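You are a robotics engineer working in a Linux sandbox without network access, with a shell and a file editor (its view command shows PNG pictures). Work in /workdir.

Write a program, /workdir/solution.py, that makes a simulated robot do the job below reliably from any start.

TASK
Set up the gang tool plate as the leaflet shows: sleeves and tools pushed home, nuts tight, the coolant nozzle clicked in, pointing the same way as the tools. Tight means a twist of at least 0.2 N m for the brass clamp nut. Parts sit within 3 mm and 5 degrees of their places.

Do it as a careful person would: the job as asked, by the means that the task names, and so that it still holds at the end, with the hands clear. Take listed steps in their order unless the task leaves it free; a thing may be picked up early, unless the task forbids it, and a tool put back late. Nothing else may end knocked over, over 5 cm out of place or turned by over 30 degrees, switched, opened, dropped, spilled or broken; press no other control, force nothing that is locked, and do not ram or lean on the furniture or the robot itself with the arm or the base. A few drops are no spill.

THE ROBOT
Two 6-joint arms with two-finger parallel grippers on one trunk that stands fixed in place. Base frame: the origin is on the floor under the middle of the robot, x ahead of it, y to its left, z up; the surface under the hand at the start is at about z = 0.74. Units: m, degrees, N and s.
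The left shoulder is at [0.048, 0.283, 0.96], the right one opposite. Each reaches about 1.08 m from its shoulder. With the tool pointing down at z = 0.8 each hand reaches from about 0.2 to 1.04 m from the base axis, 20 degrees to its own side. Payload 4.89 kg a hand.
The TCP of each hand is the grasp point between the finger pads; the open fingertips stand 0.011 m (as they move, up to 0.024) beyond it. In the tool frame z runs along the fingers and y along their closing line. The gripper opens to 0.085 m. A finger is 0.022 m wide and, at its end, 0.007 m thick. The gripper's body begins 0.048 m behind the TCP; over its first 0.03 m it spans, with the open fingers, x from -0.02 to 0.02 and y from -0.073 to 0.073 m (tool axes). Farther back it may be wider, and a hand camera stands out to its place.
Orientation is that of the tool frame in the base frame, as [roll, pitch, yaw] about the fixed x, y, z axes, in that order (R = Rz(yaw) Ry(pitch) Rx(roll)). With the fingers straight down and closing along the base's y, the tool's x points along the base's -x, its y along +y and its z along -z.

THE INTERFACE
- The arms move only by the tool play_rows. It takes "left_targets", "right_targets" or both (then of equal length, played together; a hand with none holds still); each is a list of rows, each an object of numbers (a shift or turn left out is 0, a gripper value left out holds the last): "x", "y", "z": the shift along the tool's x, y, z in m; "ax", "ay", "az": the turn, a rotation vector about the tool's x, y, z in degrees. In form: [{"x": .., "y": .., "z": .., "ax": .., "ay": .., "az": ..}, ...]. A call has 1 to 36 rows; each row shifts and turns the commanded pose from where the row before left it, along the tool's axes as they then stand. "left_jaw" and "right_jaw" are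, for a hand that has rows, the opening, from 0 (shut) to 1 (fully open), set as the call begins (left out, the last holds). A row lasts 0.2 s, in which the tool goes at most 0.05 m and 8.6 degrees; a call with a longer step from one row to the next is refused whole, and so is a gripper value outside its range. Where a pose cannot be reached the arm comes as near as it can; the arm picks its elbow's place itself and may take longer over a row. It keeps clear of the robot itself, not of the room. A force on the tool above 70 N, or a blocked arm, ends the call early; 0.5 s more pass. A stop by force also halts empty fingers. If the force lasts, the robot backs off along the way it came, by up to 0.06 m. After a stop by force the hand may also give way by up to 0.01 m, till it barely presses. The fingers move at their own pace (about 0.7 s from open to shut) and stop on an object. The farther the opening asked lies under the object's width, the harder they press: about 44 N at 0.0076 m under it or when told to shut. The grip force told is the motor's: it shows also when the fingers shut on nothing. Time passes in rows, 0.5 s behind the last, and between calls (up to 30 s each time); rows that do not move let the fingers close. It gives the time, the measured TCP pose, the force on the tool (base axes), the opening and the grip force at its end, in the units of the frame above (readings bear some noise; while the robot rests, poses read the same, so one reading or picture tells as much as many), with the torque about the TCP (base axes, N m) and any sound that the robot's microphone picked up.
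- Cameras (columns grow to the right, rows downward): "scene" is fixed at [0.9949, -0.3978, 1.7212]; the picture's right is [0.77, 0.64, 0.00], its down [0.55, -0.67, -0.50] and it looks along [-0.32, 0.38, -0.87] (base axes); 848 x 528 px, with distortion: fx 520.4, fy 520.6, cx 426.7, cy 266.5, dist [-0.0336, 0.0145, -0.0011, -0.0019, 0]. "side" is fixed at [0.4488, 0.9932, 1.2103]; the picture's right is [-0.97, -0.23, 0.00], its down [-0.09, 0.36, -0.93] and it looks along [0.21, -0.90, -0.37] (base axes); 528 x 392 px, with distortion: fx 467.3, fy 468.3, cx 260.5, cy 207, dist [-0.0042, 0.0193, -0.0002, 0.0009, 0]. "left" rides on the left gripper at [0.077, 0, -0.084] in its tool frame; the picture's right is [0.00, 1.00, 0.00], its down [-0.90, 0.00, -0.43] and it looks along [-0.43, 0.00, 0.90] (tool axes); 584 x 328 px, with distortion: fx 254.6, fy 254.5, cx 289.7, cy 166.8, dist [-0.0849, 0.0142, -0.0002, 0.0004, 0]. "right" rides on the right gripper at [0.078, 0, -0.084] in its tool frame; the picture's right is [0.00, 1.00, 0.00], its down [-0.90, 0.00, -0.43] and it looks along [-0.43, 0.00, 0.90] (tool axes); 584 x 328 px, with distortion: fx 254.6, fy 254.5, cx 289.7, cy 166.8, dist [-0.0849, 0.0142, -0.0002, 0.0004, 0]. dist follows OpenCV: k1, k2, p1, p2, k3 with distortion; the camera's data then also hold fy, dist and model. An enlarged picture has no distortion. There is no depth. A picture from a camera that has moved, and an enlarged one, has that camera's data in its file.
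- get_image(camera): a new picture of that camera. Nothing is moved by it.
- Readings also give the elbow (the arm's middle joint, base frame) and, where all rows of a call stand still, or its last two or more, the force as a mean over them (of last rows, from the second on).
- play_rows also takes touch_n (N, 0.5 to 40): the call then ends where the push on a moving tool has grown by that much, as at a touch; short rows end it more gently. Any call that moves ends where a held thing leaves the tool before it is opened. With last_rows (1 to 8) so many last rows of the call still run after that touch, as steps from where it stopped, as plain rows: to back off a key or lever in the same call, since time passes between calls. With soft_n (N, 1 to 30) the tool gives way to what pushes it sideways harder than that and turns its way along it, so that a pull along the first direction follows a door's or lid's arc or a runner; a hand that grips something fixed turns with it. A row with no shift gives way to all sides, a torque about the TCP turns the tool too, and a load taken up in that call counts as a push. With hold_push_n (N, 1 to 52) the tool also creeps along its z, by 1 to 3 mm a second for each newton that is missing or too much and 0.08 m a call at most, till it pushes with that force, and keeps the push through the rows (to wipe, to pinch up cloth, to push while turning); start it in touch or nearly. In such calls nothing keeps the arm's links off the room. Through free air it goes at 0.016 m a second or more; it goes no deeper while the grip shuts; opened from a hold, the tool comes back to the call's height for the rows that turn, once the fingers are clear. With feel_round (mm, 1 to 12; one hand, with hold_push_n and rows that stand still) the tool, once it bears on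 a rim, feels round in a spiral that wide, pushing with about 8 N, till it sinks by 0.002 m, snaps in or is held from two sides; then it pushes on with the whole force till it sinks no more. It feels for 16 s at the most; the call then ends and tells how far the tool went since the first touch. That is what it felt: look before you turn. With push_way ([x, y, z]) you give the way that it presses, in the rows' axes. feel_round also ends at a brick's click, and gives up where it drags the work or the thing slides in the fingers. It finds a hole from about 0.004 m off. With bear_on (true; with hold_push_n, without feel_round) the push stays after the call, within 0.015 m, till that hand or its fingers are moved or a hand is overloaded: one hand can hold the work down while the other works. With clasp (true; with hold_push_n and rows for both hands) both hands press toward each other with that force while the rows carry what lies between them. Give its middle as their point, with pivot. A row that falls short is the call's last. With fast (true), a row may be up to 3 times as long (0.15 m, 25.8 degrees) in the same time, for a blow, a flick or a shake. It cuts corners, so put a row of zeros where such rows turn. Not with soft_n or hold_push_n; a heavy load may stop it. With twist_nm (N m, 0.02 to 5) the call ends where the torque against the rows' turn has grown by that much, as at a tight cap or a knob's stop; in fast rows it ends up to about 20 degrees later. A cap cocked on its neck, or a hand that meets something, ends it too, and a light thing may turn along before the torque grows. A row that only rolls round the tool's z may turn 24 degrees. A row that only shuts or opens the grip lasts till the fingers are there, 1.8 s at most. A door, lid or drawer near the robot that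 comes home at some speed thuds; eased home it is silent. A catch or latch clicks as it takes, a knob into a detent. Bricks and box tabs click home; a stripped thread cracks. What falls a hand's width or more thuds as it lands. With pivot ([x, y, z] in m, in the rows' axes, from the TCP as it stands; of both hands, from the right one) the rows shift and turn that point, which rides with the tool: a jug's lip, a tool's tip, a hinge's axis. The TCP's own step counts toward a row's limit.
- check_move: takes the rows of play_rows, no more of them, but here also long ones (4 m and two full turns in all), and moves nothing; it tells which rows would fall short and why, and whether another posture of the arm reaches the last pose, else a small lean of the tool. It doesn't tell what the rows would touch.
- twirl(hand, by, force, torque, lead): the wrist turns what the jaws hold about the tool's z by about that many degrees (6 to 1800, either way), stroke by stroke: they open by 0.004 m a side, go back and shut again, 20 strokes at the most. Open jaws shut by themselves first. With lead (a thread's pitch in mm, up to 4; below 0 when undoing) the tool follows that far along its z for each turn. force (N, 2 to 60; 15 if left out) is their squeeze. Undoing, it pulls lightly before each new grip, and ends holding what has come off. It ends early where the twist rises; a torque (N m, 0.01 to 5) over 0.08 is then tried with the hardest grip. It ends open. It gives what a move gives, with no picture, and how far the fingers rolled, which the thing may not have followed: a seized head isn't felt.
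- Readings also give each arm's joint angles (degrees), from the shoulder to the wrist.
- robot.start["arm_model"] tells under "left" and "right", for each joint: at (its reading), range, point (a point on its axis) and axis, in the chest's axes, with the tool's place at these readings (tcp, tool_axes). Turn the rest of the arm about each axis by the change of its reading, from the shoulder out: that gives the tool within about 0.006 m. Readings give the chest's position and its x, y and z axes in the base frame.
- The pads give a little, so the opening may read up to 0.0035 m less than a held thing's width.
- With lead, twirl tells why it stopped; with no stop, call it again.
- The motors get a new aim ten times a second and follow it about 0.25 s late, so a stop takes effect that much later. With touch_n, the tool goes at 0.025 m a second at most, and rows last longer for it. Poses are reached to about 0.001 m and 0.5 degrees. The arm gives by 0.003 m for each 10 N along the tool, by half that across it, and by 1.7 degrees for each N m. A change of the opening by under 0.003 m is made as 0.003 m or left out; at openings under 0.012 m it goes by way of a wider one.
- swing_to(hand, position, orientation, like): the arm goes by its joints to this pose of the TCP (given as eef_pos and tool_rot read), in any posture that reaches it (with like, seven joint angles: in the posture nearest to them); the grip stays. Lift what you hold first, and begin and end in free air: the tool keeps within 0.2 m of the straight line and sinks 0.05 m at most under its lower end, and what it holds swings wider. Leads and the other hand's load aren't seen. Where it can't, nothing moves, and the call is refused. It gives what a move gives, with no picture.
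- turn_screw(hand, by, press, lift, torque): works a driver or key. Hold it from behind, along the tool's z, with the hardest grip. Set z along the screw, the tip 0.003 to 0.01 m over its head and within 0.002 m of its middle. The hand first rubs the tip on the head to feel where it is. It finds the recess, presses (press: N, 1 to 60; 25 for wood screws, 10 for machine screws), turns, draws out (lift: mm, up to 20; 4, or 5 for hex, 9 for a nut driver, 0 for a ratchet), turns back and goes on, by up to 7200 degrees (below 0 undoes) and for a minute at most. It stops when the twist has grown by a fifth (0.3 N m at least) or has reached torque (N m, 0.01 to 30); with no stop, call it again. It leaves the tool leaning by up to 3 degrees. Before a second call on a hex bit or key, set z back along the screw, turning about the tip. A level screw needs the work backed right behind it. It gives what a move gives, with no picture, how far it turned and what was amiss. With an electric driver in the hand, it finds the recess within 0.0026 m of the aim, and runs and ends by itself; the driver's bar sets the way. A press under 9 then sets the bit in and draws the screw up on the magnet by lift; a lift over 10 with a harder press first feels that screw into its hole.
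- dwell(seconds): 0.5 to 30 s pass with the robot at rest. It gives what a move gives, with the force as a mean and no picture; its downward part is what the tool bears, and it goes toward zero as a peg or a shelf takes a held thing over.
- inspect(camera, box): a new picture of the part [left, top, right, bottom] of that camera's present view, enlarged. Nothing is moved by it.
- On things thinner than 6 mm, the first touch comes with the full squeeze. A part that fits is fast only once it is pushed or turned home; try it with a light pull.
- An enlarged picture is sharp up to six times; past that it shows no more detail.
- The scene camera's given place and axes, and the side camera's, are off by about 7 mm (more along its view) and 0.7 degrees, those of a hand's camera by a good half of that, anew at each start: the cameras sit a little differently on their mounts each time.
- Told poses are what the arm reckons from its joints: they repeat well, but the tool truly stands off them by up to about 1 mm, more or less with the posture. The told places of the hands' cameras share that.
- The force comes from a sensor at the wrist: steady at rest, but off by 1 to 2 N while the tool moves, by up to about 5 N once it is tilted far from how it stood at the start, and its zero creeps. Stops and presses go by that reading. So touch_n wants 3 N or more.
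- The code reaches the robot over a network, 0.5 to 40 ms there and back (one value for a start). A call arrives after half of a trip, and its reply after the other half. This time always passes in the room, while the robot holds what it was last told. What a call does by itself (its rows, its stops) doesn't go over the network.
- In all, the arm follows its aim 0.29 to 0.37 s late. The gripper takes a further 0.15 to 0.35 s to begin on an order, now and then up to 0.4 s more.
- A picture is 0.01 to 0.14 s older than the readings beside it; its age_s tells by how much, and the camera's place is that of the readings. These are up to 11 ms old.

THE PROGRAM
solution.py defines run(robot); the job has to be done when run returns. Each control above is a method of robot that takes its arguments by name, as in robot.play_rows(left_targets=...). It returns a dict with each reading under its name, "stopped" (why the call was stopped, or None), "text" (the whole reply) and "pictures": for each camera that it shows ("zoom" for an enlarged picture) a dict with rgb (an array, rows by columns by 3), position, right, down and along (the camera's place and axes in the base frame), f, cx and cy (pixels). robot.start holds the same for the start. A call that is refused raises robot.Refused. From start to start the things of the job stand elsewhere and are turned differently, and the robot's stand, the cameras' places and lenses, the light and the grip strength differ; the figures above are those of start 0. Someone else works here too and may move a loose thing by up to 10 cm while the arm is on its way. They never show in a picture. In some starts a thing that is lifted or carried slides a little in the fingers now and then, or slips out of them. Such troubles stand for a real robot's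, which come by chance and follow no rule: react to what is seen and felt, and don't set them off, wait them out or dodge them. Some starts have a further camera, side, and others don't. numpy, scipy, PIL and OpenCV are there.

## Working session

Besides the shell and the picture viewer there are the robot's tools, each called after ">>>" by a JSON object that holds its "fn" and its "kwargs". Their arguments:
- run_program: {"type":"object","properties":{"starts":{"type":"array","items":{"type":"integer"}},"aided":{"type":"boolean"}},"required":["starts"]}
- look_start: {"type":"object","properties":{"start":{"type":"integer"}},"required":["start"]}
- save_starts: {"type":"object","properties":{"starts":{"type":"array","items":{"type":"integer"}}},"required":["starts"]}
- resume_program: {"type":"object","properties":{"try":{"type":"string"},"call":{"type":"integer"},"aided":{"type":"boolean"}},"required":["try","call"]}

Start 0 reads:
t: 0.0
left_eef_pos: [0.6498, 0.2315, 1.0648]
left_tool_rot: [-180.0, 0.0, 179.9]
left_force: [0.0, 0.0, 0.0]
left_wrist_torque: [0.0, 0.0, 0.0]
left_grip_width: 0.0853
left_gripper_force: 0.1
left_joint angles: [5.2, 16.0, 0.0, 83.0, 99.0, 90.0, 5.1]
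left_elbow: [0.1759, 0.4019, 1.3692]
right_eef_pos: [0.635, -0.2964, 1.0676]
right_tool_rot: [180.0, 0.1, 179.9]
right_force: [0.0, 0.0, 0.0]
right_wrist_torque: [0.0, 0.0, 0.0]
right_grip_width: 0.0853
right_gripper_force: 0.1
right_joint angles: [-1.0, 11.7, 0.0, 88.1, 99.9, 90.0, -1.0]
right_elbow: [0.1459, -0.4149, 1.376]
chest position: [0.0001, 0.0001, 0.9598]
chest axes: [[1.0, -0.0005, 0.0], [0.0005, 1.0, 0.0], [0.0, 0.0, 1.0]]
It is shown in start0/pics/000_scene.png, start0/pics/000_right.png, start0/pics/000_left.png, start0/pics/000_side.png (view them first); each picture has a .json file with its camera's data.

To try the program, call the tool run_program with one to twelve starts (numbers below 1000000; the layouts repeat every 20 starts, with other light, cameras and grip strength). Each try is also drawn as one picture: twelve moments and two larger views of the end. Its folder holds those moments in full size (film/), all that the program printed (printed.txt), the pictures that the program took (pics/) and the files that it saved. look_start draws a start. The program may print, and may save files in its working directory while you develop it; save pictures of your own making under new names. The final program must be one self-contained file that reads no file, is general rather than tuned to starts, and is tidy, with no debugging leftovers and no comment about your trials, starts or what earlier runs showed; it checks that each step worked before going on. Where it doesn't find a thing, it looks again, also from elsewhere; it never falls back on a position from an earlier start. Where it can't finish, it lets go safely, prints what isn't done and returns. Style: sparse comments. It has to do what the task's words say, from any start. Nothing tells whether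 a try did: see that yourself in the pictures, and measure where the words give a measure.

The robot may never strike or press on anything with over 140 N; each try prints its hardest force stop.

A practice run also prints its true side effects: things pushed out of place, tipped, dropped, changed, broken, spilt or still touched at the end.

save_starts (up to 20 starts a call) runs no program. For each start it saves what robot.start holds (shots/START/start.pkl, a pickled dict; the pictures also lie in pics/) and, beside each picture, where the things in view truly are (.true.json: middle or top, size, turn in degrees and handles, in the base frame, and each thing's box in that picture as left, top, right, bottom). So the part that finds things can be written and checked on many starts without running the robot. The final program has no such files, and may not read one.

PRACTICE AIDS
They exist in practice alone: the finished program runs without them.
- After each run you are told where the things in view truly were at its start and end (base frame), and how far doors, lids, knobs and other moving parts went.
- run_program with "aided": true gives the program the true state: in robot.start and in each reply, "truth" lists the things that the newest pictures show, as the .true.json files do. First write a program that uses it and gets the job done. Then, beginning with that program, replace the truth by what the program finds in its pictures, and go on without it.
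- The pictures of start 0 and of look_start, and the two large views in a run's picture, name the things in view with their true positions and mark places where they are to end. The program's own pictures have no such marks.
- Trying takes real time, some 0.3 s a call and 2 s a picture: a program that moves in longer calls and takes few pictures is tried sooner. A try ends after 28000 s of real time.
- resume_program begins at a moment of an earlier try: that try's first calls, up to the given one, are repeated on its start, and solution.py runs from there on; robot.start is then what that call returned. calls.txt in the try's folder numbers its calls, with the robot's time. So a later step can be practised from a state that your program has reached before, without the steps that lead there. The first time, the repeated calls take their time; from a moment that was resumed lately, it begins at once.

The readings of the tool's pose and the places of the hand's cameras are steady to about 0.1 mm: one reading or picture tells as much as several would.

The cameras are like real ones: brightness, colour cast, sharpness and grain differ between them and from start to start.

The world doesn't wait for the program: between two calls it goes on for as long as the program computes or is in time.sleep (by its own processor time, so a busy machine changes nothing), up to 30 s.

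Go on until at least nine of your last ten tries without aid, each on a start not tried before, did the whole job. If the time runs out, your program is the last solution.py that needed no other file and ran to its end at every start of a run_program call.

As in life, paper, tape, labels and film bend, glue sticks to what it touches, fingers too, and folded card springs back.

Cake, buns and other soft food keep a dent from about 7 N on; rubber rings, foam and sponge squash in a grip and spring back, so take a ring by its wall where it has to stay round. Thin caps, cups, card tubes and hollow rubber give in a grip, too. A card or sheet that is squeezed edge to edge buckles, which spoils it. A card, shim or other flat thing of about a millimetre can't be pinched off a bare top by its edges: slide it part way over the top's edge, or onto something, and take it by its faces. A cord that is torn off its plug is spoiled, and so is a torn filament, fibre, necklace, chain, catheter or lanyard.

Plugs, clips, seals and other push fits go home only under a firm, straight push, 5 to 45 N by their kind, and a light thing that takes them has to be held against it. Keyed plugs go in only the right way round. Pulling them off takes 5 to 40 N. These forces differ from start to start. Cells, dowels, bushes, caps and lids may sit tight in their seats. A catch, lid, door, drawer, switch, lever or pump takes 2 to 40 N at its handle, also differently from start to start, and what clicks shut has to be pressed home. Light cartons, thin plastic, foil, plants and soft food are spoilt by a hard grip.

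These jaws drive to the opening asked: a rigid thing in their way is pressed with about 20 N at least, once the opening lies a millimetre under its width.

```bash
cd /workdir; ls -laR . | head -50; cat start0/pics/*.json; nproc; python3 -V
```

```text
.:
total 16
drwxr-xr-x  4 agent agent 4096 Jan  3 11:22 .
drwxr-xr-x 22 root  root  4096 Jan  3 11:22 ..
drwxr-xr-x  2 agent agent 4096 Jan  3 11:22 pics
drwxr-xr-x  3 agent agent 4096 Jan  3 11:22 start0

./pics:
total 8
drwxr-xr-x 2 agent agent 4096 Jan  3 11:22 .
drwxr-xr-x 4 agent agent 4096 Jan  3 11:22 ..

./start0:
total 12
drwxr-xr-x 3 agent agent 4096 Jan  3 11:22 .
drwxr-xr-x 4 agent agent 4096 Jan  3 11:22 ..
drwxr-xr-x 2 agent agent 4096 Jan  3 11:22 pics

./start0/pics:
total 1476
drwxr-xr-x 2 agent agent   4096 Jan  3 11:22 .
drwxr-xr-x 3 agent agent   4096 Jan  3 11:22 ..
-rw-r--r-- 1 agent agent    276 Jan  1  1970 000_left.json
-rw-r--r-- 1 agent agent 277773 Jan  1  1970 000_left.png
-rw-r--r-- 1 agent agent    277 Jan  1  1970 000_right.json
-rw-r--r-- 1 agent agent 301667 Jan  1  1970 000_right.png
-rw-r--r-- 1 agent agent    276 Jan  1  1970 000_scene.json
-rw-r--r-- 1 agent agent 590394 Jan  1  1970 000_scene.png
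-rw-r--r-- 1 agent agent    277 Jan  1  1970 000_side.json
-rw-r--r-- 1 agent agent 311243 Jan  1  1970 000_side.png
{"position": [0.5741, 0.2313, 1.1497], "right": [0.0007, 1.0, -0.0006], "down": [0.9028, -0.0003, 0.4303], "along": [0.4303, -0.0008, -0.9028], "f": 254.6, "cx": 289.7, "cy": 166.8, "fy": 254.5, "dist": [-0.0849, 0.0142, -0.0002, 0.0004, 0], "model": "radial", "age_s": 0.035}{"position": [0.5576, -0.2963, 1.1515], "right": [0.0005, 1.0, -0.0005], "down": [0.9025, -0.0002, 0.4308], "along": [0.4308, -0.0006, -0.9025], "f": 254.6, "cx": 289.7, "cy": 166.8, "fy": 254.5, "dist": [-0.0849, 0.0142, -0.0002, 0.0004, 0], "model": "radial", "age_s": 0.019}{"position": [0.9949, -0.3978, 1.7212], "right": [0.7693, 0.6389, 0.0], "down": [0.5546, -0.6677, -0.4966], "along": [-0.3173, 0.382, -0.868], "f": 520.4, "cx": 426.7, "cy": 266.5, "fy": 520.6, "dist": [-0.0336, 0.0145, -0.0011, -0.0019, 0], "model": "radial", "age_s": 0.037}{"position": [0.4488, 0.9932, 1.2103], "right": [-0.973, -0.2307, 0.0], "down": [-0.0859, 0.3623, -0.9281], "along": [0.2141, -0.9031, -0.3724], "f": 467.3, "cx": 260.5, "cy": 207.0, "fy": 468.3, "dist": [-0.0042, 0.0193, -0.0002, 0.0009, 0], "model": "radial", "age_s": 0.084}2
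Python 3.13.15
```

View /workdir/start0/pics/000_scene.png

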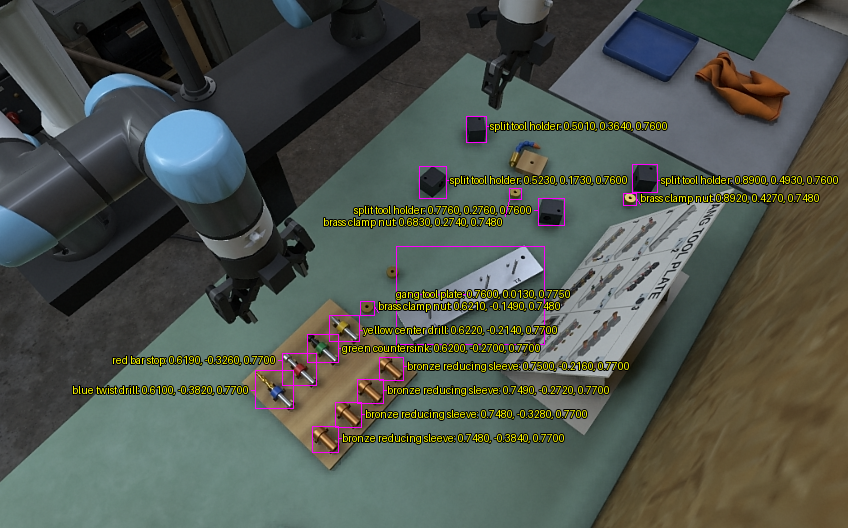

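View /workdir/start0/pics/000_right.png

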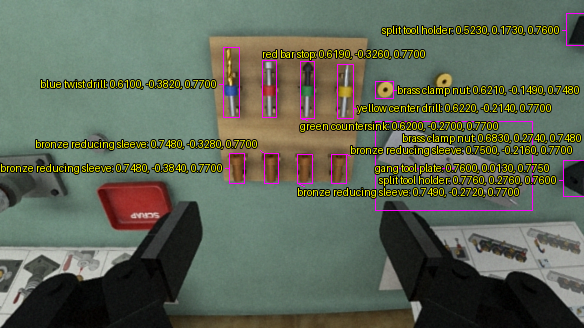

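View /workdir/start0/pics/000_left.png

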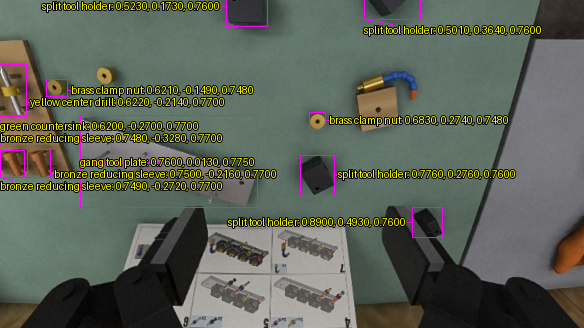

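View /workdir/start0/pics/000_side.png

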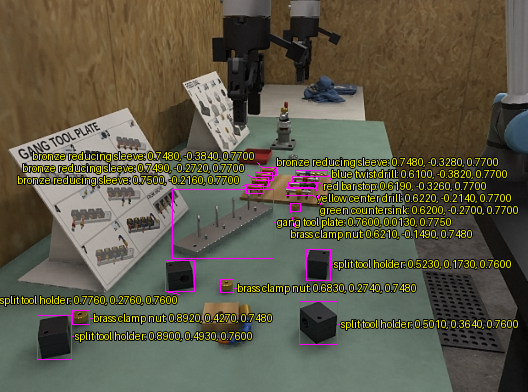

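>>> {"fn": "save_starts", "kwargs": {"starts": [0,1,2,3,4,5,6,7,8,9,10,11,12,13,14,15,16,17,18,19]}}

```text
shots/0: start.pkl, pics/000_scene.true.json, pics/000_right.true.json, pics/000_left.true.json, pics/000_side.true.json
shots/1: start.pkl, pics/000_scene.true.json, pics/000_right.true.json, pics/000_left.true.json, pics/000_side.true.json
shots/2: start.pkl, pics/000_scene.true.json, pics/000_right.true.json, pics/000_left.true.json, pics/000_side.true.json
shots/3: start.pkl, pics/000_scene.true.json, pics/000_right.true.json, pics/000_left.true.json, pics/000_side.true.json
shots/4: start.pkl, pics/000_scene.true.json, pics/000_right.true.json, pics/000_left.true.json, pics/000_side.true.json
shots/5: start.pkl, pics/000_scene.true.json, pics/000_right.true.json, pics/000_left.true.json, pics/000_side.true.json
shots/6: start.pkl, pics/000_scene.true.json, pics/000_right.true.json, pics/000_left.true.json, pics/000_side.true.json
shots/7: start.pkl, pics/000_scene.true.json, pics/000_right.true.json, pics/000_left.true.json, pics/000_side.true.json
shots/8: start.pkl, pics/000_scene.true.json, pics/000_right.true.json, pics/000_left.true.json, pics/000_side.true.json
shots/9: start.pkl, pics/000_scene.true.json, pics/000_right.true.json, pics/000_left.true.json, pics/000_side.true.json
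shots/10: start.pkl, pics/000_scene.true.json, pics/000_right.true.json, pics/000_left.true.json, pics/000_side.true.json
shots/11: start.pkl, pics/000_scene.true.json, pics/000_right.true.json, pics/000_left.true.json, pics/000_side.true.json
shots/12: start.pkl, pics/000_scene.true.json, pics/000_right.true.json, pics/000_left.true.json, pics/000_side.true.json
shots/13: start.pkl, pics/000_scene.true.json, pics/000_right.true.json, pics/000_left.true.json, pics/000_side.true.json
shots/14: start.pkl, pics/000_scene.true.json, pics/000_right.true.json, pics/000_left.true.json, pics/000_side.true.json
shots/15: start.pkl, pics/000_scene.true.json, pics/000_right.true.json, pics/000_left.true.json, pics/000_side.true.json
shots/16: start.pkl, pics/000_scene.true.json, pics/000_right.true.json, pics/000_left.true.json, pics/000_side.true.json
shots/17: start.pkl, pics/000_scene.true.json, pics/000_right.true.json, pics/000_left.true.json, pics/000_side.true.json
shots/18: start.pkl, pics/000_scene.true.json, pics/000_right.true.json, pics/000_left.true.json, pics/000_side.true.json
shots/19: start.pkl, pics/000_scene.true.json, pics/000_right.true.json, pics/000_left.true.json, pics/000_side.true.json
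```

```bash
cd /workdir; ls shots/0 shots/0/pics; cat shots/0/pics/000_scene.true.json; echo; python3 -c "
import pickle
s=pickle.load(open('shots/0/start.pkl','rb'))
for k,v in s.items():
    if k=='pictures':
        for c,p in v.items(): print(c,{a:(b if a!='rgb' else b.shape) for a,b in p.items()})
    else: print(k,':',v)
"; pip list 2>/dev/null; free -g
```

```text
shots/0:
pics
start.pkl

shots/0/pics:
000_left.json
000_left.png
000_left.true.json
000_right.json
000_right.png
000_right.true.json
000_scene.json
000_scene.png
000_scene.true.json
000_side.json
000_side.png
000_side.true.json
{"time_s": 0.0, "things": [{"name": "gang tool plate", "centre": [0.76, 0.013, 0.775], "size": [0.31, 0.07, 0.07], "yaw": 70.0, "tilt": 0, "foot_top_z": [0.74, 0.81], "box": [396, 246, 544, 344]}, {"name": "split tool holder", "centre": [0.776, 0.276, 0.76], "size": [0.046, 0.04, 0.04], "yaw": 31.0, "tilt": 0, "foot_top_z": [0.74, 0.78], "box": [538, 198, 564, 225]}, {"name": "bronze reducing sleeve", "centre": [0.75, -0.216, 0.77], "size": [0.024, 0.024, 0.046], "yaw": -91.0, "tilt": 90, "foot_top_z": [0.758, 0.782], "box": [379, 357, 403, 380]}, {"name": "red bar stop", "centre": [0.619, -0.326, 0.77], "size": [0.02, 0.02, 0.08], "yaw": -91.0, "tilt": 90, "foot_top_z": [0.76, 0.78], "box": [282, 353, 316, 385]}, {"name": "split tool holder", "centre": [0.523, 0.173, 0.76], "size": [0.046, 0.04, 0.04], "yaw": -91.0, "tilt": 0, "foot_top_z": [0.74, 0.78], "box": [419, 166, 446, 198]}, {"name": "bronze reducing sleeve", "centre": [0.749, -0.272, 0.77], "size": [0.024, 0.024, 0.046], "yaw": -91.0, "tilt": 90, "foot_top_z": [0.758, 0.782], "box": [357, 379, 383, 403]}, {"name": "yellow center drill", "centre": [0.622, -0.214, 0.77], "size": [0.02, 0.02, 0.077], "yaw": -91.0, "tilt":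 90, "foot_top_z": [0.76, 0.78], "box": [329, 315, 359, 341]}, {"name": "split tool holder", "centre": [0.501, 0.364, 0.76], "size": [0.046, 0.04, 0.04], "yaw": 135.0, "tilt": 0, "foot_top_z": [0.74, 0.78], "box": [466, 116, 486, 142]}, {"name": "bronze reducing sleeve", "centre": [0.748, -0.328, 0.77], "size": [0.024, 0.024, 0.046], "yaw": -91.0, "tilt": 90, "foot_top_z": [0.758, 0.782], "box": [335, 402, 361, 427]}, {"name": "blue twist drill", "centre": [0.61, -0.382, 0.77], "size": [0.02, 0.02, 0.098], "yaw": -91.0, "tilt": 90, "foot_top_z": [0.76, 0.78], "box": [255, 370, 293, 408]}, {"name": "split tool holder", "centre": [0.89, 0.493, 0.76], "size": [0.046, 0.04, 0.04], "yaw": 122.0, "tilt": 0, "foot_top_z": [0.74, 0.78], "box": [632, 164, 657, 192]}, {"name": "bronze reducing sleeve", "centre": [0.748, -0.384, 0.77], "size": [0.024, 0.024, 0.046], "yaw": -91.0, "tilt": 90, "foot_top_z": [0.758, 0.782], "box": [312, 426, 338, 452]}, {"name": "green countersink", "centre": [0.62, -0.27, 0.77], "size": [0.02, 0.02, 0.079], "yaw": -91.0, "tilt": 90, "foot_top_z": [0.76, 0.78], "box": [307, 334, 338, 362]}, {"name": "brass clamp nut", "centre": [0.621, -0.149, 0.748], "size": [0.025, 0.025, 0.016], "yaw": -86.0, "tilt": 0, "foot_top_z": [0.74, 0.756], "box": [360, 301, 374, 315]}, {"name": "brass clamp nut", "centre": [0.892, 0.427, 0.748], "size": [0.025, 0.025, 0.016], "yaw": 61.0, "tilt": 0, "foot_top_z": [0.74, 0.756], "box": [623, 193, 636, 205]}, {"name": "brass clamp nut", "centre": [0.683, 0.274, 0.748], "size": [0.025, 0.025, 0.016], "yaw": -33.0, "tilt": 0, "foot_top_z": [0.74, 0.756], "box": [509, 188, 521, 199]}]}
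stopped : None
text : t: 0.0
left_eef_pos: [0.6498, 0.2315, 1.0648]
left_tool_rot: [-180.0, 0.0, 179.9]
left_force: [0.0, 0.0, 0.0]
left_wrist_torque: [0.0, 0.0, 0.0]
left_grip_width: 0.0853
left_gripper_force: 0.1
left_joint angles: [5.2, 16.0, 0.0, 83.0, 99.0, 90.0, 5.1]
left_elbow: [0.1759, 0.4019, 1.3692]
right_eef_pos: [0.635, -0.2964, 1.0676]
right_tool_rot: [180.0, 0.1, 179.9]
right_force: [0.0, 0.0, 0.0]
right_wrist_torque: [0.0, 0.0, 0.0]
right_grip_width: 0.0853
right_gripper_force: 0.1
right_joint angles: [-1.0, 11.7, 0.0, 88.1, 99.9, 90.0, -1.0]
right_elbow: [0.1459, -0.4149, 1.376]
chest position: [0.0001, 0.0001, 0.9598]
chest axes: [[1.0, -0.0005, 0.0], [0.0005, 1.0, 0.0], [0.0, 0.0, 1.0]]
t : 0.0
left_eef_pos : [0.6498, 0.2315, 1.0648]
left_tool_rot : [-180.0, 0.0, 179.9]
left_force : [0.0, 0.0, 0.0]
left_wrist_torque : [0.0, 0.0, 0.0]
left_grip_width : 0.0853
left_gripper_force : 0.1
left_joint angles : [5.2, 16.0, 0.0, 83.0, 99.0, 90.0, 5.1]
left_elbow : [0.1759, 0.4019, 1.3692]
right_eef_pos : [0.635, -0.2964, 1.0676]
right_tool_rot : [180.0, 0.1, 179.9]
right_force : [0.0, 0.0, 0.0]
right_wrist_torque : [0.0, 0.0, 0.0]
right_grip_width : 0.0853
right_gripper_force : 0.1
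right_joint angles : [-1.0, 11.7, 0.0, 88.1, 99.9, 90.0, -1.0]
right_elbow : [0.1459, -0.4149, 1.376]
chest position : [0.0001, 0.0001, 0.9598]
chest axes : [[1.0, -0.0005, 0.0], [0.0005, 1.0, 0.0], [0.0, 0.0, 1.0]]
scene {'position': array([ 0.9949, -0.3978,  1.7212]), 'right': array([0.7693, 0.6389, 0.    ]), 'down': array([ 0.5546, -0.6677, -0.4966]), 'along': array([-0.3173,  0.382 , -0.868 ]), 'f': 520.4, 'cx': 426.7, 'cy': 266.5, 'fy': 520.6, 'dist': array([-0.0336,  0.0145, -0.0011, -0.0019,  0.    ]), 'model': 'radial', 'age_s': 0.037, 'rgb': (528, 848, 3)}
right {'position': array([ 0.5576, -0.2963,  1.1515]), 'right': array([ 5.e-04,  1.e+00, -5.e-04]), 'down': array([ 9.025e-01, -2.000e-04,  4.308e-01]), 'along': array([ 4.308e-01, -6.000e-04, -9.025e-01]), 'f': 254.6, 'cx': 289.7, 'cy': 166.8, 'fy': 254.5, 'dist': array([-0.0849,  0.0142, -0.0002,  0.0004,  0.    ]), 'model': 'radial', 'age_s': 0.019, 'rgb': (328, 584, 3)}
left {'position': array([0.5741, 0.2313, 1.1497]), 'right': array([ 7.e-04,  1.e+00, -6.e-04]), 'down': array([ 9.028e-01, -3.000e-04,  4.303e-01]), 'along': array([ 4.303e-01, -8.000e-04, -9.028e-01]), 'f': 254.6, 'cx': 289.7, 'cy': 166.8, 'fy': 254.5, 'dist': array([-0.0849,  0.0142, -0.0002,  0.0004,  0.    ]), 'model': 'radial', 'age_s': 0.035, 'rgb': (328, 584, 3)}
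side {'position': array([0.4488, 0.9932, 1.2103]), 'right': array([-0.973 , -0.2307,  0.    ]), 'down': array([-0.0859,  0.3623, -0.9281]), 'along': array([ 0.2141, -0.9031, -0.3724]), 'f': 467.3, 'cx': 260.5, 'cy': 207.0, 'fy': 468.3, 'dist': array([-0.0042,  0.0193, -0.0002,  0.0009,  0.    ]), 'model': 'radial', 'age_s': 0.084, 'rgb': (392, 528, 3)}
arm_model : {'left': {'at': [5.19, 16.01, 0.0, 83.04, 99.05, 90.01, 5.13], 'range': [[-170.0, 170.0], [-95.0, 112.0], [0.0, 0.0], [2.0, 164.0], [-66.0, 273.0], [-170.0, 170.0], [-175.0, 175.0]], 'point': [[0.06, 0.42, 0.0], [0.0475, 0.2826, 0.0], [0.0475, 0.2826, 0.0], [0.1761, 0.4024, 0.4085], [0.5616, 0.3674, 0.3469], [0.5501, 0.2409, 0.3469], [0.6497, 0.2319, 0.2469]], 'axis': [[0.0, 0.0, -1.0], [0.0905, 0.9959, 0.0], [0.0, 0.0, 0.0], [0.0905, 0.9959, 0.0], [-0.0905, -0.9959, 0.0], [0.9959, -0.0905, 0.0], [-0.0001, -0.0002, 1.0]], 'slides': [False, False, False, False, False, False, False], 'tcp': [0.6497, 0.2319, 0.1049], 'tool_axes': [[-1.0, 0.0011, -0.0001], [0.0011, 1.0, 0.0002], [0.0001, 0.0002, -1.0]]}, 'right': {'at': [-1.0, 11.69, 0.0, 88.12, 99.87, 89.98, -0.95], 'range': [[-170.0, 170.0], [-95.0, 112.0], [0.0, 0.0], [2.0, 164.0], [-66.0, 273.0], [-170.0, 170.0], [-175.0, 175.0]], 'point': [[0.06, -0.42, 0.0], [0.0624, -0.282, 0.0], [0.0624, -0.282, 0.0], [0.1462, -0.4145, 0.4162], [0.5324, -0.4213, 0.3494], [0.5346, -0.2943, 0.3494], [0.6348, -0.296, 0.2496]], 'axis': [[0.0, 0.0, 1.0], [0.0175, 0.9998, 0.0], [0.0, 0.0, 0.0], [0.0175, 0.9998, 0.0], [-0.0175, -0.9998, 0.0], [-0.9998, 0.0175, -0.0012], [0.0012, 0.0004, -1.0]], 'slides': [False, False, False, False, False, False, False], 'tcp': [0.6349, -0.296, 0.1075], 'tool_axes': [[-1.0, 0.0009, -0.0012], [0.0009, 1.0, 0.0004], [0.0012, 0.0004, -1.0]]}}
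               total        used        free      shared  buff/cache   available
Mem:               3           0           3           0           0           3
Swap:              0           0           0
```

View /workdir/shots/0/pics/000_scene.png

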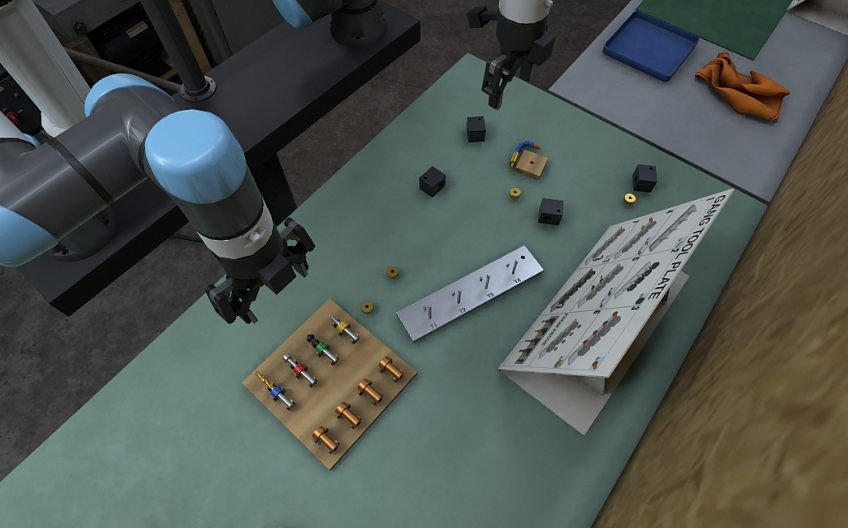

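```bash
cd /workdir; mkdir -p v; cat > mont.py <<'E'
import sys, cv2, numpy as np
def mont(files, cols, out, scale=1.0, labels=None):
    ims=[cv2.imread(f) if isinstance(f,str) else f for f in files]
    ims=[cv2.resize(i,None,fx=scale,fy=scale,interpolation=cv2.INTER_AREA if scale<1 else cv2.INTER_CUBIC) for i in ims]
    h=max(i.shape[0] for i in ims); w=max(i.shape[1] for i in ims)
    rows=(len(ims)+cols-1)//cols
    M=np.zeros((rows*h,cols*w,3),np.uint8)
    for k,i in enumerate(ims):
        r,c=divmod(k,cols); M[r*h:r*h+i.shape[0],c*w:c*w+i.shape[1]]=i
        if labels: cv2.putText(M,str(labels[k]),(c*w+5,r*h+20),0,0.6,(0,255,255),2)
    cv2.imwrite(out,M)
if __name__=='__main__':
    out,cols,scale=sys.argv[1],int(sys.argv[2]),float(sys.argv[3])
    mont(sys.argv[4:],cols,out,scale,[f.split('/')[-1][:-4] for f in sys.argv[4:]])
E
python3 -c "
from mont import *
mont([f'shots/{i}/pics/000_scene.png' for i in range(1,7)],2,'v/a.png',1,list(range(1,7)))
mont([f'shots/{i}/pics/000_scene.png' for i in range(7,13)],2,'v/b.png',1,list(range(7,13)))
mont([f'shots/{i}/pics/000_scene.png' for i in range(13,20)],2,'v/c.png',1,list(range(13,20)))
"
python3 - <<'E'
import json,pickle
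for i in range(20):
    T={}
    for c in ['scene','left','right','side']:
        try: d=json.load(open(f'/workdir/shots/{i}/pics/000_{c}.true.json'))
        except: continue
        for t in d['things']: T[(t['name'],tuple(t['centre']))]=t
    s=pickle.load(open(f'/workdir/shots/{i}/start.pkl','rb'))
    print(i,s['left_eef_pos'],s['right_eef_pos'],s['chest position'],s['chest axes'][0],list(s['pictures']))
    print('   ', '; '.join(f"{k[0].split()[-1] if 'bar' not in k[0] and 'drill' not in k[0] else k[0].split()[0]} {k[1][0]:.2f},{k[1][1]:.2f},{t['yaw']:.0f}" for k,t in sorted(T.items()) if 'sleeve' not in k[0]))
    print('   ',set(tuple(t['foot_top_z']) for k,t in T.items() if 'plate' in k[0]), len(T))
E
```

```text
0 [0.6498, 0.2315, 1.0648] [0.635, -0.2964, 1.0676] [0.0001, 0.0001, 0.9598] [1.0, -0.0005, 0.0] ['scene', 'right', 'left', 'side']
    blue 0.61,-0.38,-91; nut 0.62,-0.15,-86; nut 0.68,0.27,-33; nut 0.89,0.43,61; plate 0.76,0.01,70; countersink 0.62,-0.27,-91; red 0.62,-0.33,-91; holder 0.50,0.36,135; holder 0.52,0.17,-91; holder 0.78,0.28,31; holder 0.89,0.49,122; yellow 0.62,-0.21,-91
    {(0.74, 0.81)} 16
1 [0.6779, 0.3534, 1.0101] [0.5922, -0.2391, 1.0286] [-0.0001, 0.0001, 0.9602] [1.0, -0.0005, 0.0] ['scene', 'right', 'left', 'side']
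    blue 0.78,-0.35,-76; nut 0.57,0.09,-94; nut 0.57,0.46,-30; nut 0.62,0.26,-131; plate 0.79,-0.05,-167; countersink 0.76,-0.24,-76; red 0.77,-0.30,-76; holder 0.75,0.20,20; holder 0.78,0.52,100; holder 0.83,0.32,155; holder 0.89,0.09,63; yellow 0.74,-0.19,-76
    {(0.74, 0.81)} 16
2 [0.7073, 0.3517, 0.9861] [0.7074, -0.2884, 1.0005] [0.0, -0.0002, 0.96] [1.0, -0.0002, 0.0] ['scene', 'right', 'left', 'side']
    blue 0.60,-0.30,-89; nut 0.42,0.41,-70; nut 0.58,0.39,66; nut 0.59,0.24,109; plate 0.60,0.03,172; countersink 0.61,-0.19,-89; red 0.61,-0.25,-89; holder 0.56,0.51,-161; holder 0.65,0.36,54; holder 0.69,0.25,-44; holder 0.77,0.20,-57; yellow 0.61,-0.14,-89
    {(0.74, 0.81)} 16
3 [0.5232, 0.3456, 1.0534] [0.6851, -0.2591, 1.0281] [-0.0, -0.0001, 0.96] [1.0, -0.0003, 0.0] ['scene', 'right', 'left', 'side']
    blue 0.68,-0.36,-113; nut 0.69,0.06,-109; nut 0.77,-0.06,101; nut 0.96,0.37,9; plate 0.83,0.15,-96; countersink 0.73,-0.26,-113; red 0.71,-0.31,-113; holder 0.55,0.24,-170; holder 0.57,0.14,-25; holder 0.94,0.18,75; holder 0.94,0.25,148; yellow 0.75,-0.21,-113
    {(0.74, 0.81)} 16
4 [0.5739, 0.3092, 1.0343] [0.6225, -0.2416, 1.0285] [-0.0, 0.0001, 0.96] [1.0, 0.0, 0.0] ['scene', 'right', 'left', 'side']
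    blue 0.70,-0.29,-83; nut 0.53,0.28,30; nut 0.75,0.31,-97; nut 0.81,0.09,11; plate 0.66,-0.01,-175; countersink 0.70,-0.18,-83; red 0.71,-0.23,-83; holder 0.43,0.38,167; holder 0.64,0.15,-123; holder 0.67,0.39,-3; holder 0.77,0.15,-129; yellow 0.69,-0.12,-83
    {(0.74, 0.81)} 16
5 [0.6102, 0.1353, 1.0804] [0.6508, -0.4529, 1.0101] [-0.0, -0.0, 0.9601] [1.0, -0.0003, 0.0] ['scene', 'right', 'left', 'side']
    blue 0.64,-0.50,-91; nut 0.55,-0.09,-99; nut 0.55,0.14,138; nut 0.85,0.07,163; plate 0.68,-0.07,100; countersink 0.65,-0.39,-91; red 0.65,-0.45,-91; holder 0.51,0.39,104; holder 0.58,0.31,-10; holder 0.76,0.13,-103; holder 0.84,0.28,109; yellow 0.65,-0.34,-91
    {(0.74, 0.81)} 16
6 [0.6625, 0.3919, 1.0518] [0.6824, -0.2148, 0.9893] [0.0001, 0.0, 0.96] [1.0, -0.0001, 0.0] ['scene', 'right', 'left', 'side']
    blue 0.68,-0.32,-72; nut 0.47,0.33,-127; nut 0.51,0.12,104; nut 0.77,-0.02,36; plate 0.76,0.18,90; countersink 0.65,-0.21,-72; red 0.67,-0.26,-72; holder 0.65,0.36,-135; holder 0.65,0.07,-42; holder 0.87,0.12,123; holder 0.91,0.49,84; yellow 0.64,-0.16,-72
    {(0.74, 0.81)} 16
7 [0.6665, 0.3635, 1.0558] [0.6568, -0.3252, 1.0416] [0.0001, 0.0001, 0.9601] [1.0, 0.0, 0.0] ['scene', 'right', 'left', 'side']
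    blue 0.60,-0.41,-64; nut 0.59,0.32,107; nut 0.68,0.45,-7; nut 0.80,0.50,-141; plate 0.76,0.03,-95; countersink 0.56,-0.31,-64; red 0.59,-0.36,-64; holder 0.50,0.06,-124; holder 0.58,0.05,21; holder 0.66,0.04,29; holder 0.66,0.27,-11; yellow 0.54,-0.26,-64
    {(0.74, 0.81)} 16
8 [0.5356, 0.2846, 1.0079] [0.6571, -0.2029, 1.0456] [-0.0, -0.0, 0.96] [1.0, -0.0005, 0.0] ['scene', 'right', 'left', 'side']
    blue 0.57,-0.26,-100; nut 0.51,0.24,159; nut 0.66,0.32,155; nut 0.73,0.64,91; plate 0.76,0.13,-87; countersink 0.60,-0.15,-100; red 0.59,-0.21,-100; holder 0.60,0.04,138; holder 0.63,0.14,-60; holder 0.80,0.39,-26; holder 0.90,0.43,-30; yellow 0.61,-0.10,-100
    {(0.74, 0.81)} 16
9 [0.5521, 0.0957, 1.0013] [0.4972, -0.3238, 1.0039] [-0.0002, -0.0001, 0.96] [1.0, 0.0004, 0.0] ['scene', 'right', 'left', 'side']
    blue 0.56,-0.46,-79; nut 0.51,-0.07,99; nut 0.51,0.03,107; nut 0.52,0.09,-52; plate 0.77,-0.06,-100; countersink 0.55,-0.35,-79; red 0.56,-0.41,-79; holder 0.57,0.21,88; holder 0.59,0.09,-154; holder 0.67,-0.06,52; holder 0.70,0.19,123; yellow 0.54,-0.30,-79
    {(0.74, 0.81)} 16
10 [0.554, 0.2968, 1.003] [0.6578, -0.2203, 1.0492] [0.0, 0.0001, 0.9599] [1.0, 0.0005, 0.0] ['scene', 'right', 'left', 'side']
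    blue 0.69,-0.26,-107; nut 0.66,0.09,81; nut 0.82,0.37,-78; nut 0.91,0.27,84; plate 0.79,0.16,97; countersink 0.73,-0.15,-107; red 0.71,-0.21,-107; holder 0.57,0.14,110; holder 0.66,0.02,-97; holder 0.72,0.43,-1; holder 0.91,0.20,170; yellow 0.75,-0.10,-107
    {(0.74, 0.81)} 16
11 [0.6616, 0.4103, 1.0189] [0.5821, -0.2315, 1.0688] [-0.0001, -0.0002, 0.9601] [1.0, -0.0004, 0.0] ['scene', 'right', 'left', 'side']
    blue 0.57,-0.33,-115; nut 0.76,0.26,-95; nut 0.84,0.02,-115; nut 0.85,-0.04,-135; plate 0.63,0.04,-31; countersink 0.63,-0.23,-115; red 0.60,-0.28,-115; holder 0.55,0.35,101; holder 0.59,0.20,-30; holder 0.63,0.31,160; holder 0.86,0.24,96; yellow 0.65,-0.18,-115
    {(0.74, 0.81)} 16
12 [0.5903, 0.2395, 0.9929] [0.5642, -0.1973, 1.0405] [0.0, 0.0001, 0.9601] [1.0, -0.0002, 0.0] ['scene', 'right', 'left', 'side']
    blue 0.74,-0.31,-87; nut 0.58,0.43,-176; nut 0.78,0.13,102; nut 1.00,0.36,32; plate 0.74,0.02,19; countersink 0.74,-0.19,-87; red 0.74,-0.25,-87; holder 0.54,0.34,111; holder 0.70,0.26,155; holder 0.79,0.37,-66; holder 0.81,0.24,-164; yellow 0.74,-0.14,-87
    {(0.74, 0.81)} 16
13 [0.5277, 0.2942, 1.0923] [0.543, -0.1391, 1.0918] [-0.0, -0.0001, 0.96] [1.0, -0.0003, 0.0] ['scene', 'right', 'left', 'side']
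    blue 0.68,-0.27,-92; nut 0.71,0.30,5; nut 0.79,0.08,44; nut 0.90,0.24,146; plate 0.79,-0.02,178; countersink 0.69,-0.16,-92; red 0.69,-0.22,-92; holder 0.71,0.40,152; holder 0.76,0.19,-3; holder 0.89,0.14,-30; holder 0.96,0.36,-18; yellow 0.70,-0.10,-92
    {(0.74, 0.81)} 16
14 [0.5538, 0.0842, 0.9989] [0.5227, -0.3136, 0.9929] [0.0001, 0.0, 0.96] [1.0, -0.0003, 0.0] ['scene', 'right', 'left', 'side']
    blue 0.56,-0.42,-100; nut 0.75,-0.07,14; nut 0.82,0.22,36; nut 0.83,0.08,53; plate 0.59,-0.14,-4; countersink 0.58,-0.31,-100; red 0.57,-0.37,-100; holder 0.45,0.10,-32; holder 0.61,0.02,-99; holder 0.74,0.06,9; holder 0.83,0.37,4; yellow 0.59,-0.26,-100
    {(0.74, 0.81)} 16
15 [0.598, 0.2615, 1.0237] [0.638, -0.2135, 1.0944] [0.0001, 0.0, 0.9601] [1.0, -0.0001, 0.0] ['scene', 'right', 'left', 'side']
    blue 0.82,-0.39,-92; nut 0.60,0.33,-153; nut 0.68,0.05,-121; nut 0.81,0.09,-25; plate 0.90,0.05,-93; countersink 0.83,-0.28,-92; red 0.83,-0.34,-92; holder 0.52,0.35,139; holder 0.73,0.16,-69; holder 0.79,0.23,152; holder 0.86,0.33,-148; yellow 0.83,-0.22,-92
    {(0.74, 0.81)} 16
16 [0.6859, 0.3705, 1.0401] [0.5484, -0.1152, 1.0464] [0.0002, -0.0, 0.96] [1.0, -0.0002, 0.0] ['scene', 'right', 'left', 'side']
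    blue 0.50,-0.21,-107; nut 0.54,0.41,-123; nut 0.58,0.47,19; nut 0.79,0.34,-58; plate 0.52,0.17,-18; countersink 0.55,-0.11,-107; red 0.53,-0.16,-107; holder 0.43,0.33,140; holder 0.57,0.34,-130; holder 0.75,0.08,28; holder 0.82,0.45,-119; yellow 0.56,-0.05,-107
    {(0.74, 0.81)} 16
17 [0.5451, 0.1314, 0.9959] [0.662, -0.4255, 1.0223] [0.0, -0.0, 0.9599] [1.0, 0.0004, 0.0] ['scene', 'right', 'left', 'side']
    blue 0.63,-0.43,-90; nut 0.51,-0.17,-75; nut 0.62,-0.07,-126; nut 0.67,0.19,3; plate 0.71,-0.04,-91; countersink 0.64,-0.32,-90; red 0.64,-0.37,-90; holder 0.43,0.21,-27; holder 0.51,0.19,-158; holder 0.51,0.06,65; holder 0.64,0.26,122; yellow 0.64,-0.26,-90
    {(0.74, 0.81)} 16
18 [0.6491, 0.295, 1.0739] [0.5439, -0.1338, 1.0294] [0.0001, -0.0001, 0.9597] [1.0, 0.0001, 0.0] ['scene', 'right', 'left', 'side']
    blue 0.58,-0.31,-100; nut 0.52,0.41,-137; nut 0.71,0.38,-95; nut 0.80,0.31,73; plate 0.77,0.07,-88; countersink 0.60,-0.20,-100; red 0.59,-0.25,-100; holder 0.55,0.19,61; holder 0.58,0.49,-107; holder 0.59,0.33,123; holder 0.64,0.18,-39; yellow 0.61,-0.14,-100
    {(0.74, 0.81)} 16
19 [0.5511, 0.1037, 1.0722] [0.5943, -0.4318, 0.9903] [0.0, 0.0001, 0.9602] [1.0, 0.0, 0.0] ['scene', 'right', 'left', 'side']
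    blue 0.72,-0.50,-66; nut 0.72,-0.02,129; nut 0.73,-0.13,50; nut 0.78,0.23,174; plate 0.81,-0.06,-93; countersink 0.68,-0.39,-66; red 0.70,-0.44,-66; holder 0.51,0.21,-169; holder 0.63,-0.08,11; holder 0.86,0.18,155; holder 0.99,0.22,25; yellow 0.66,-0.34,-66
    {(0.74, 0.81)} 16
```

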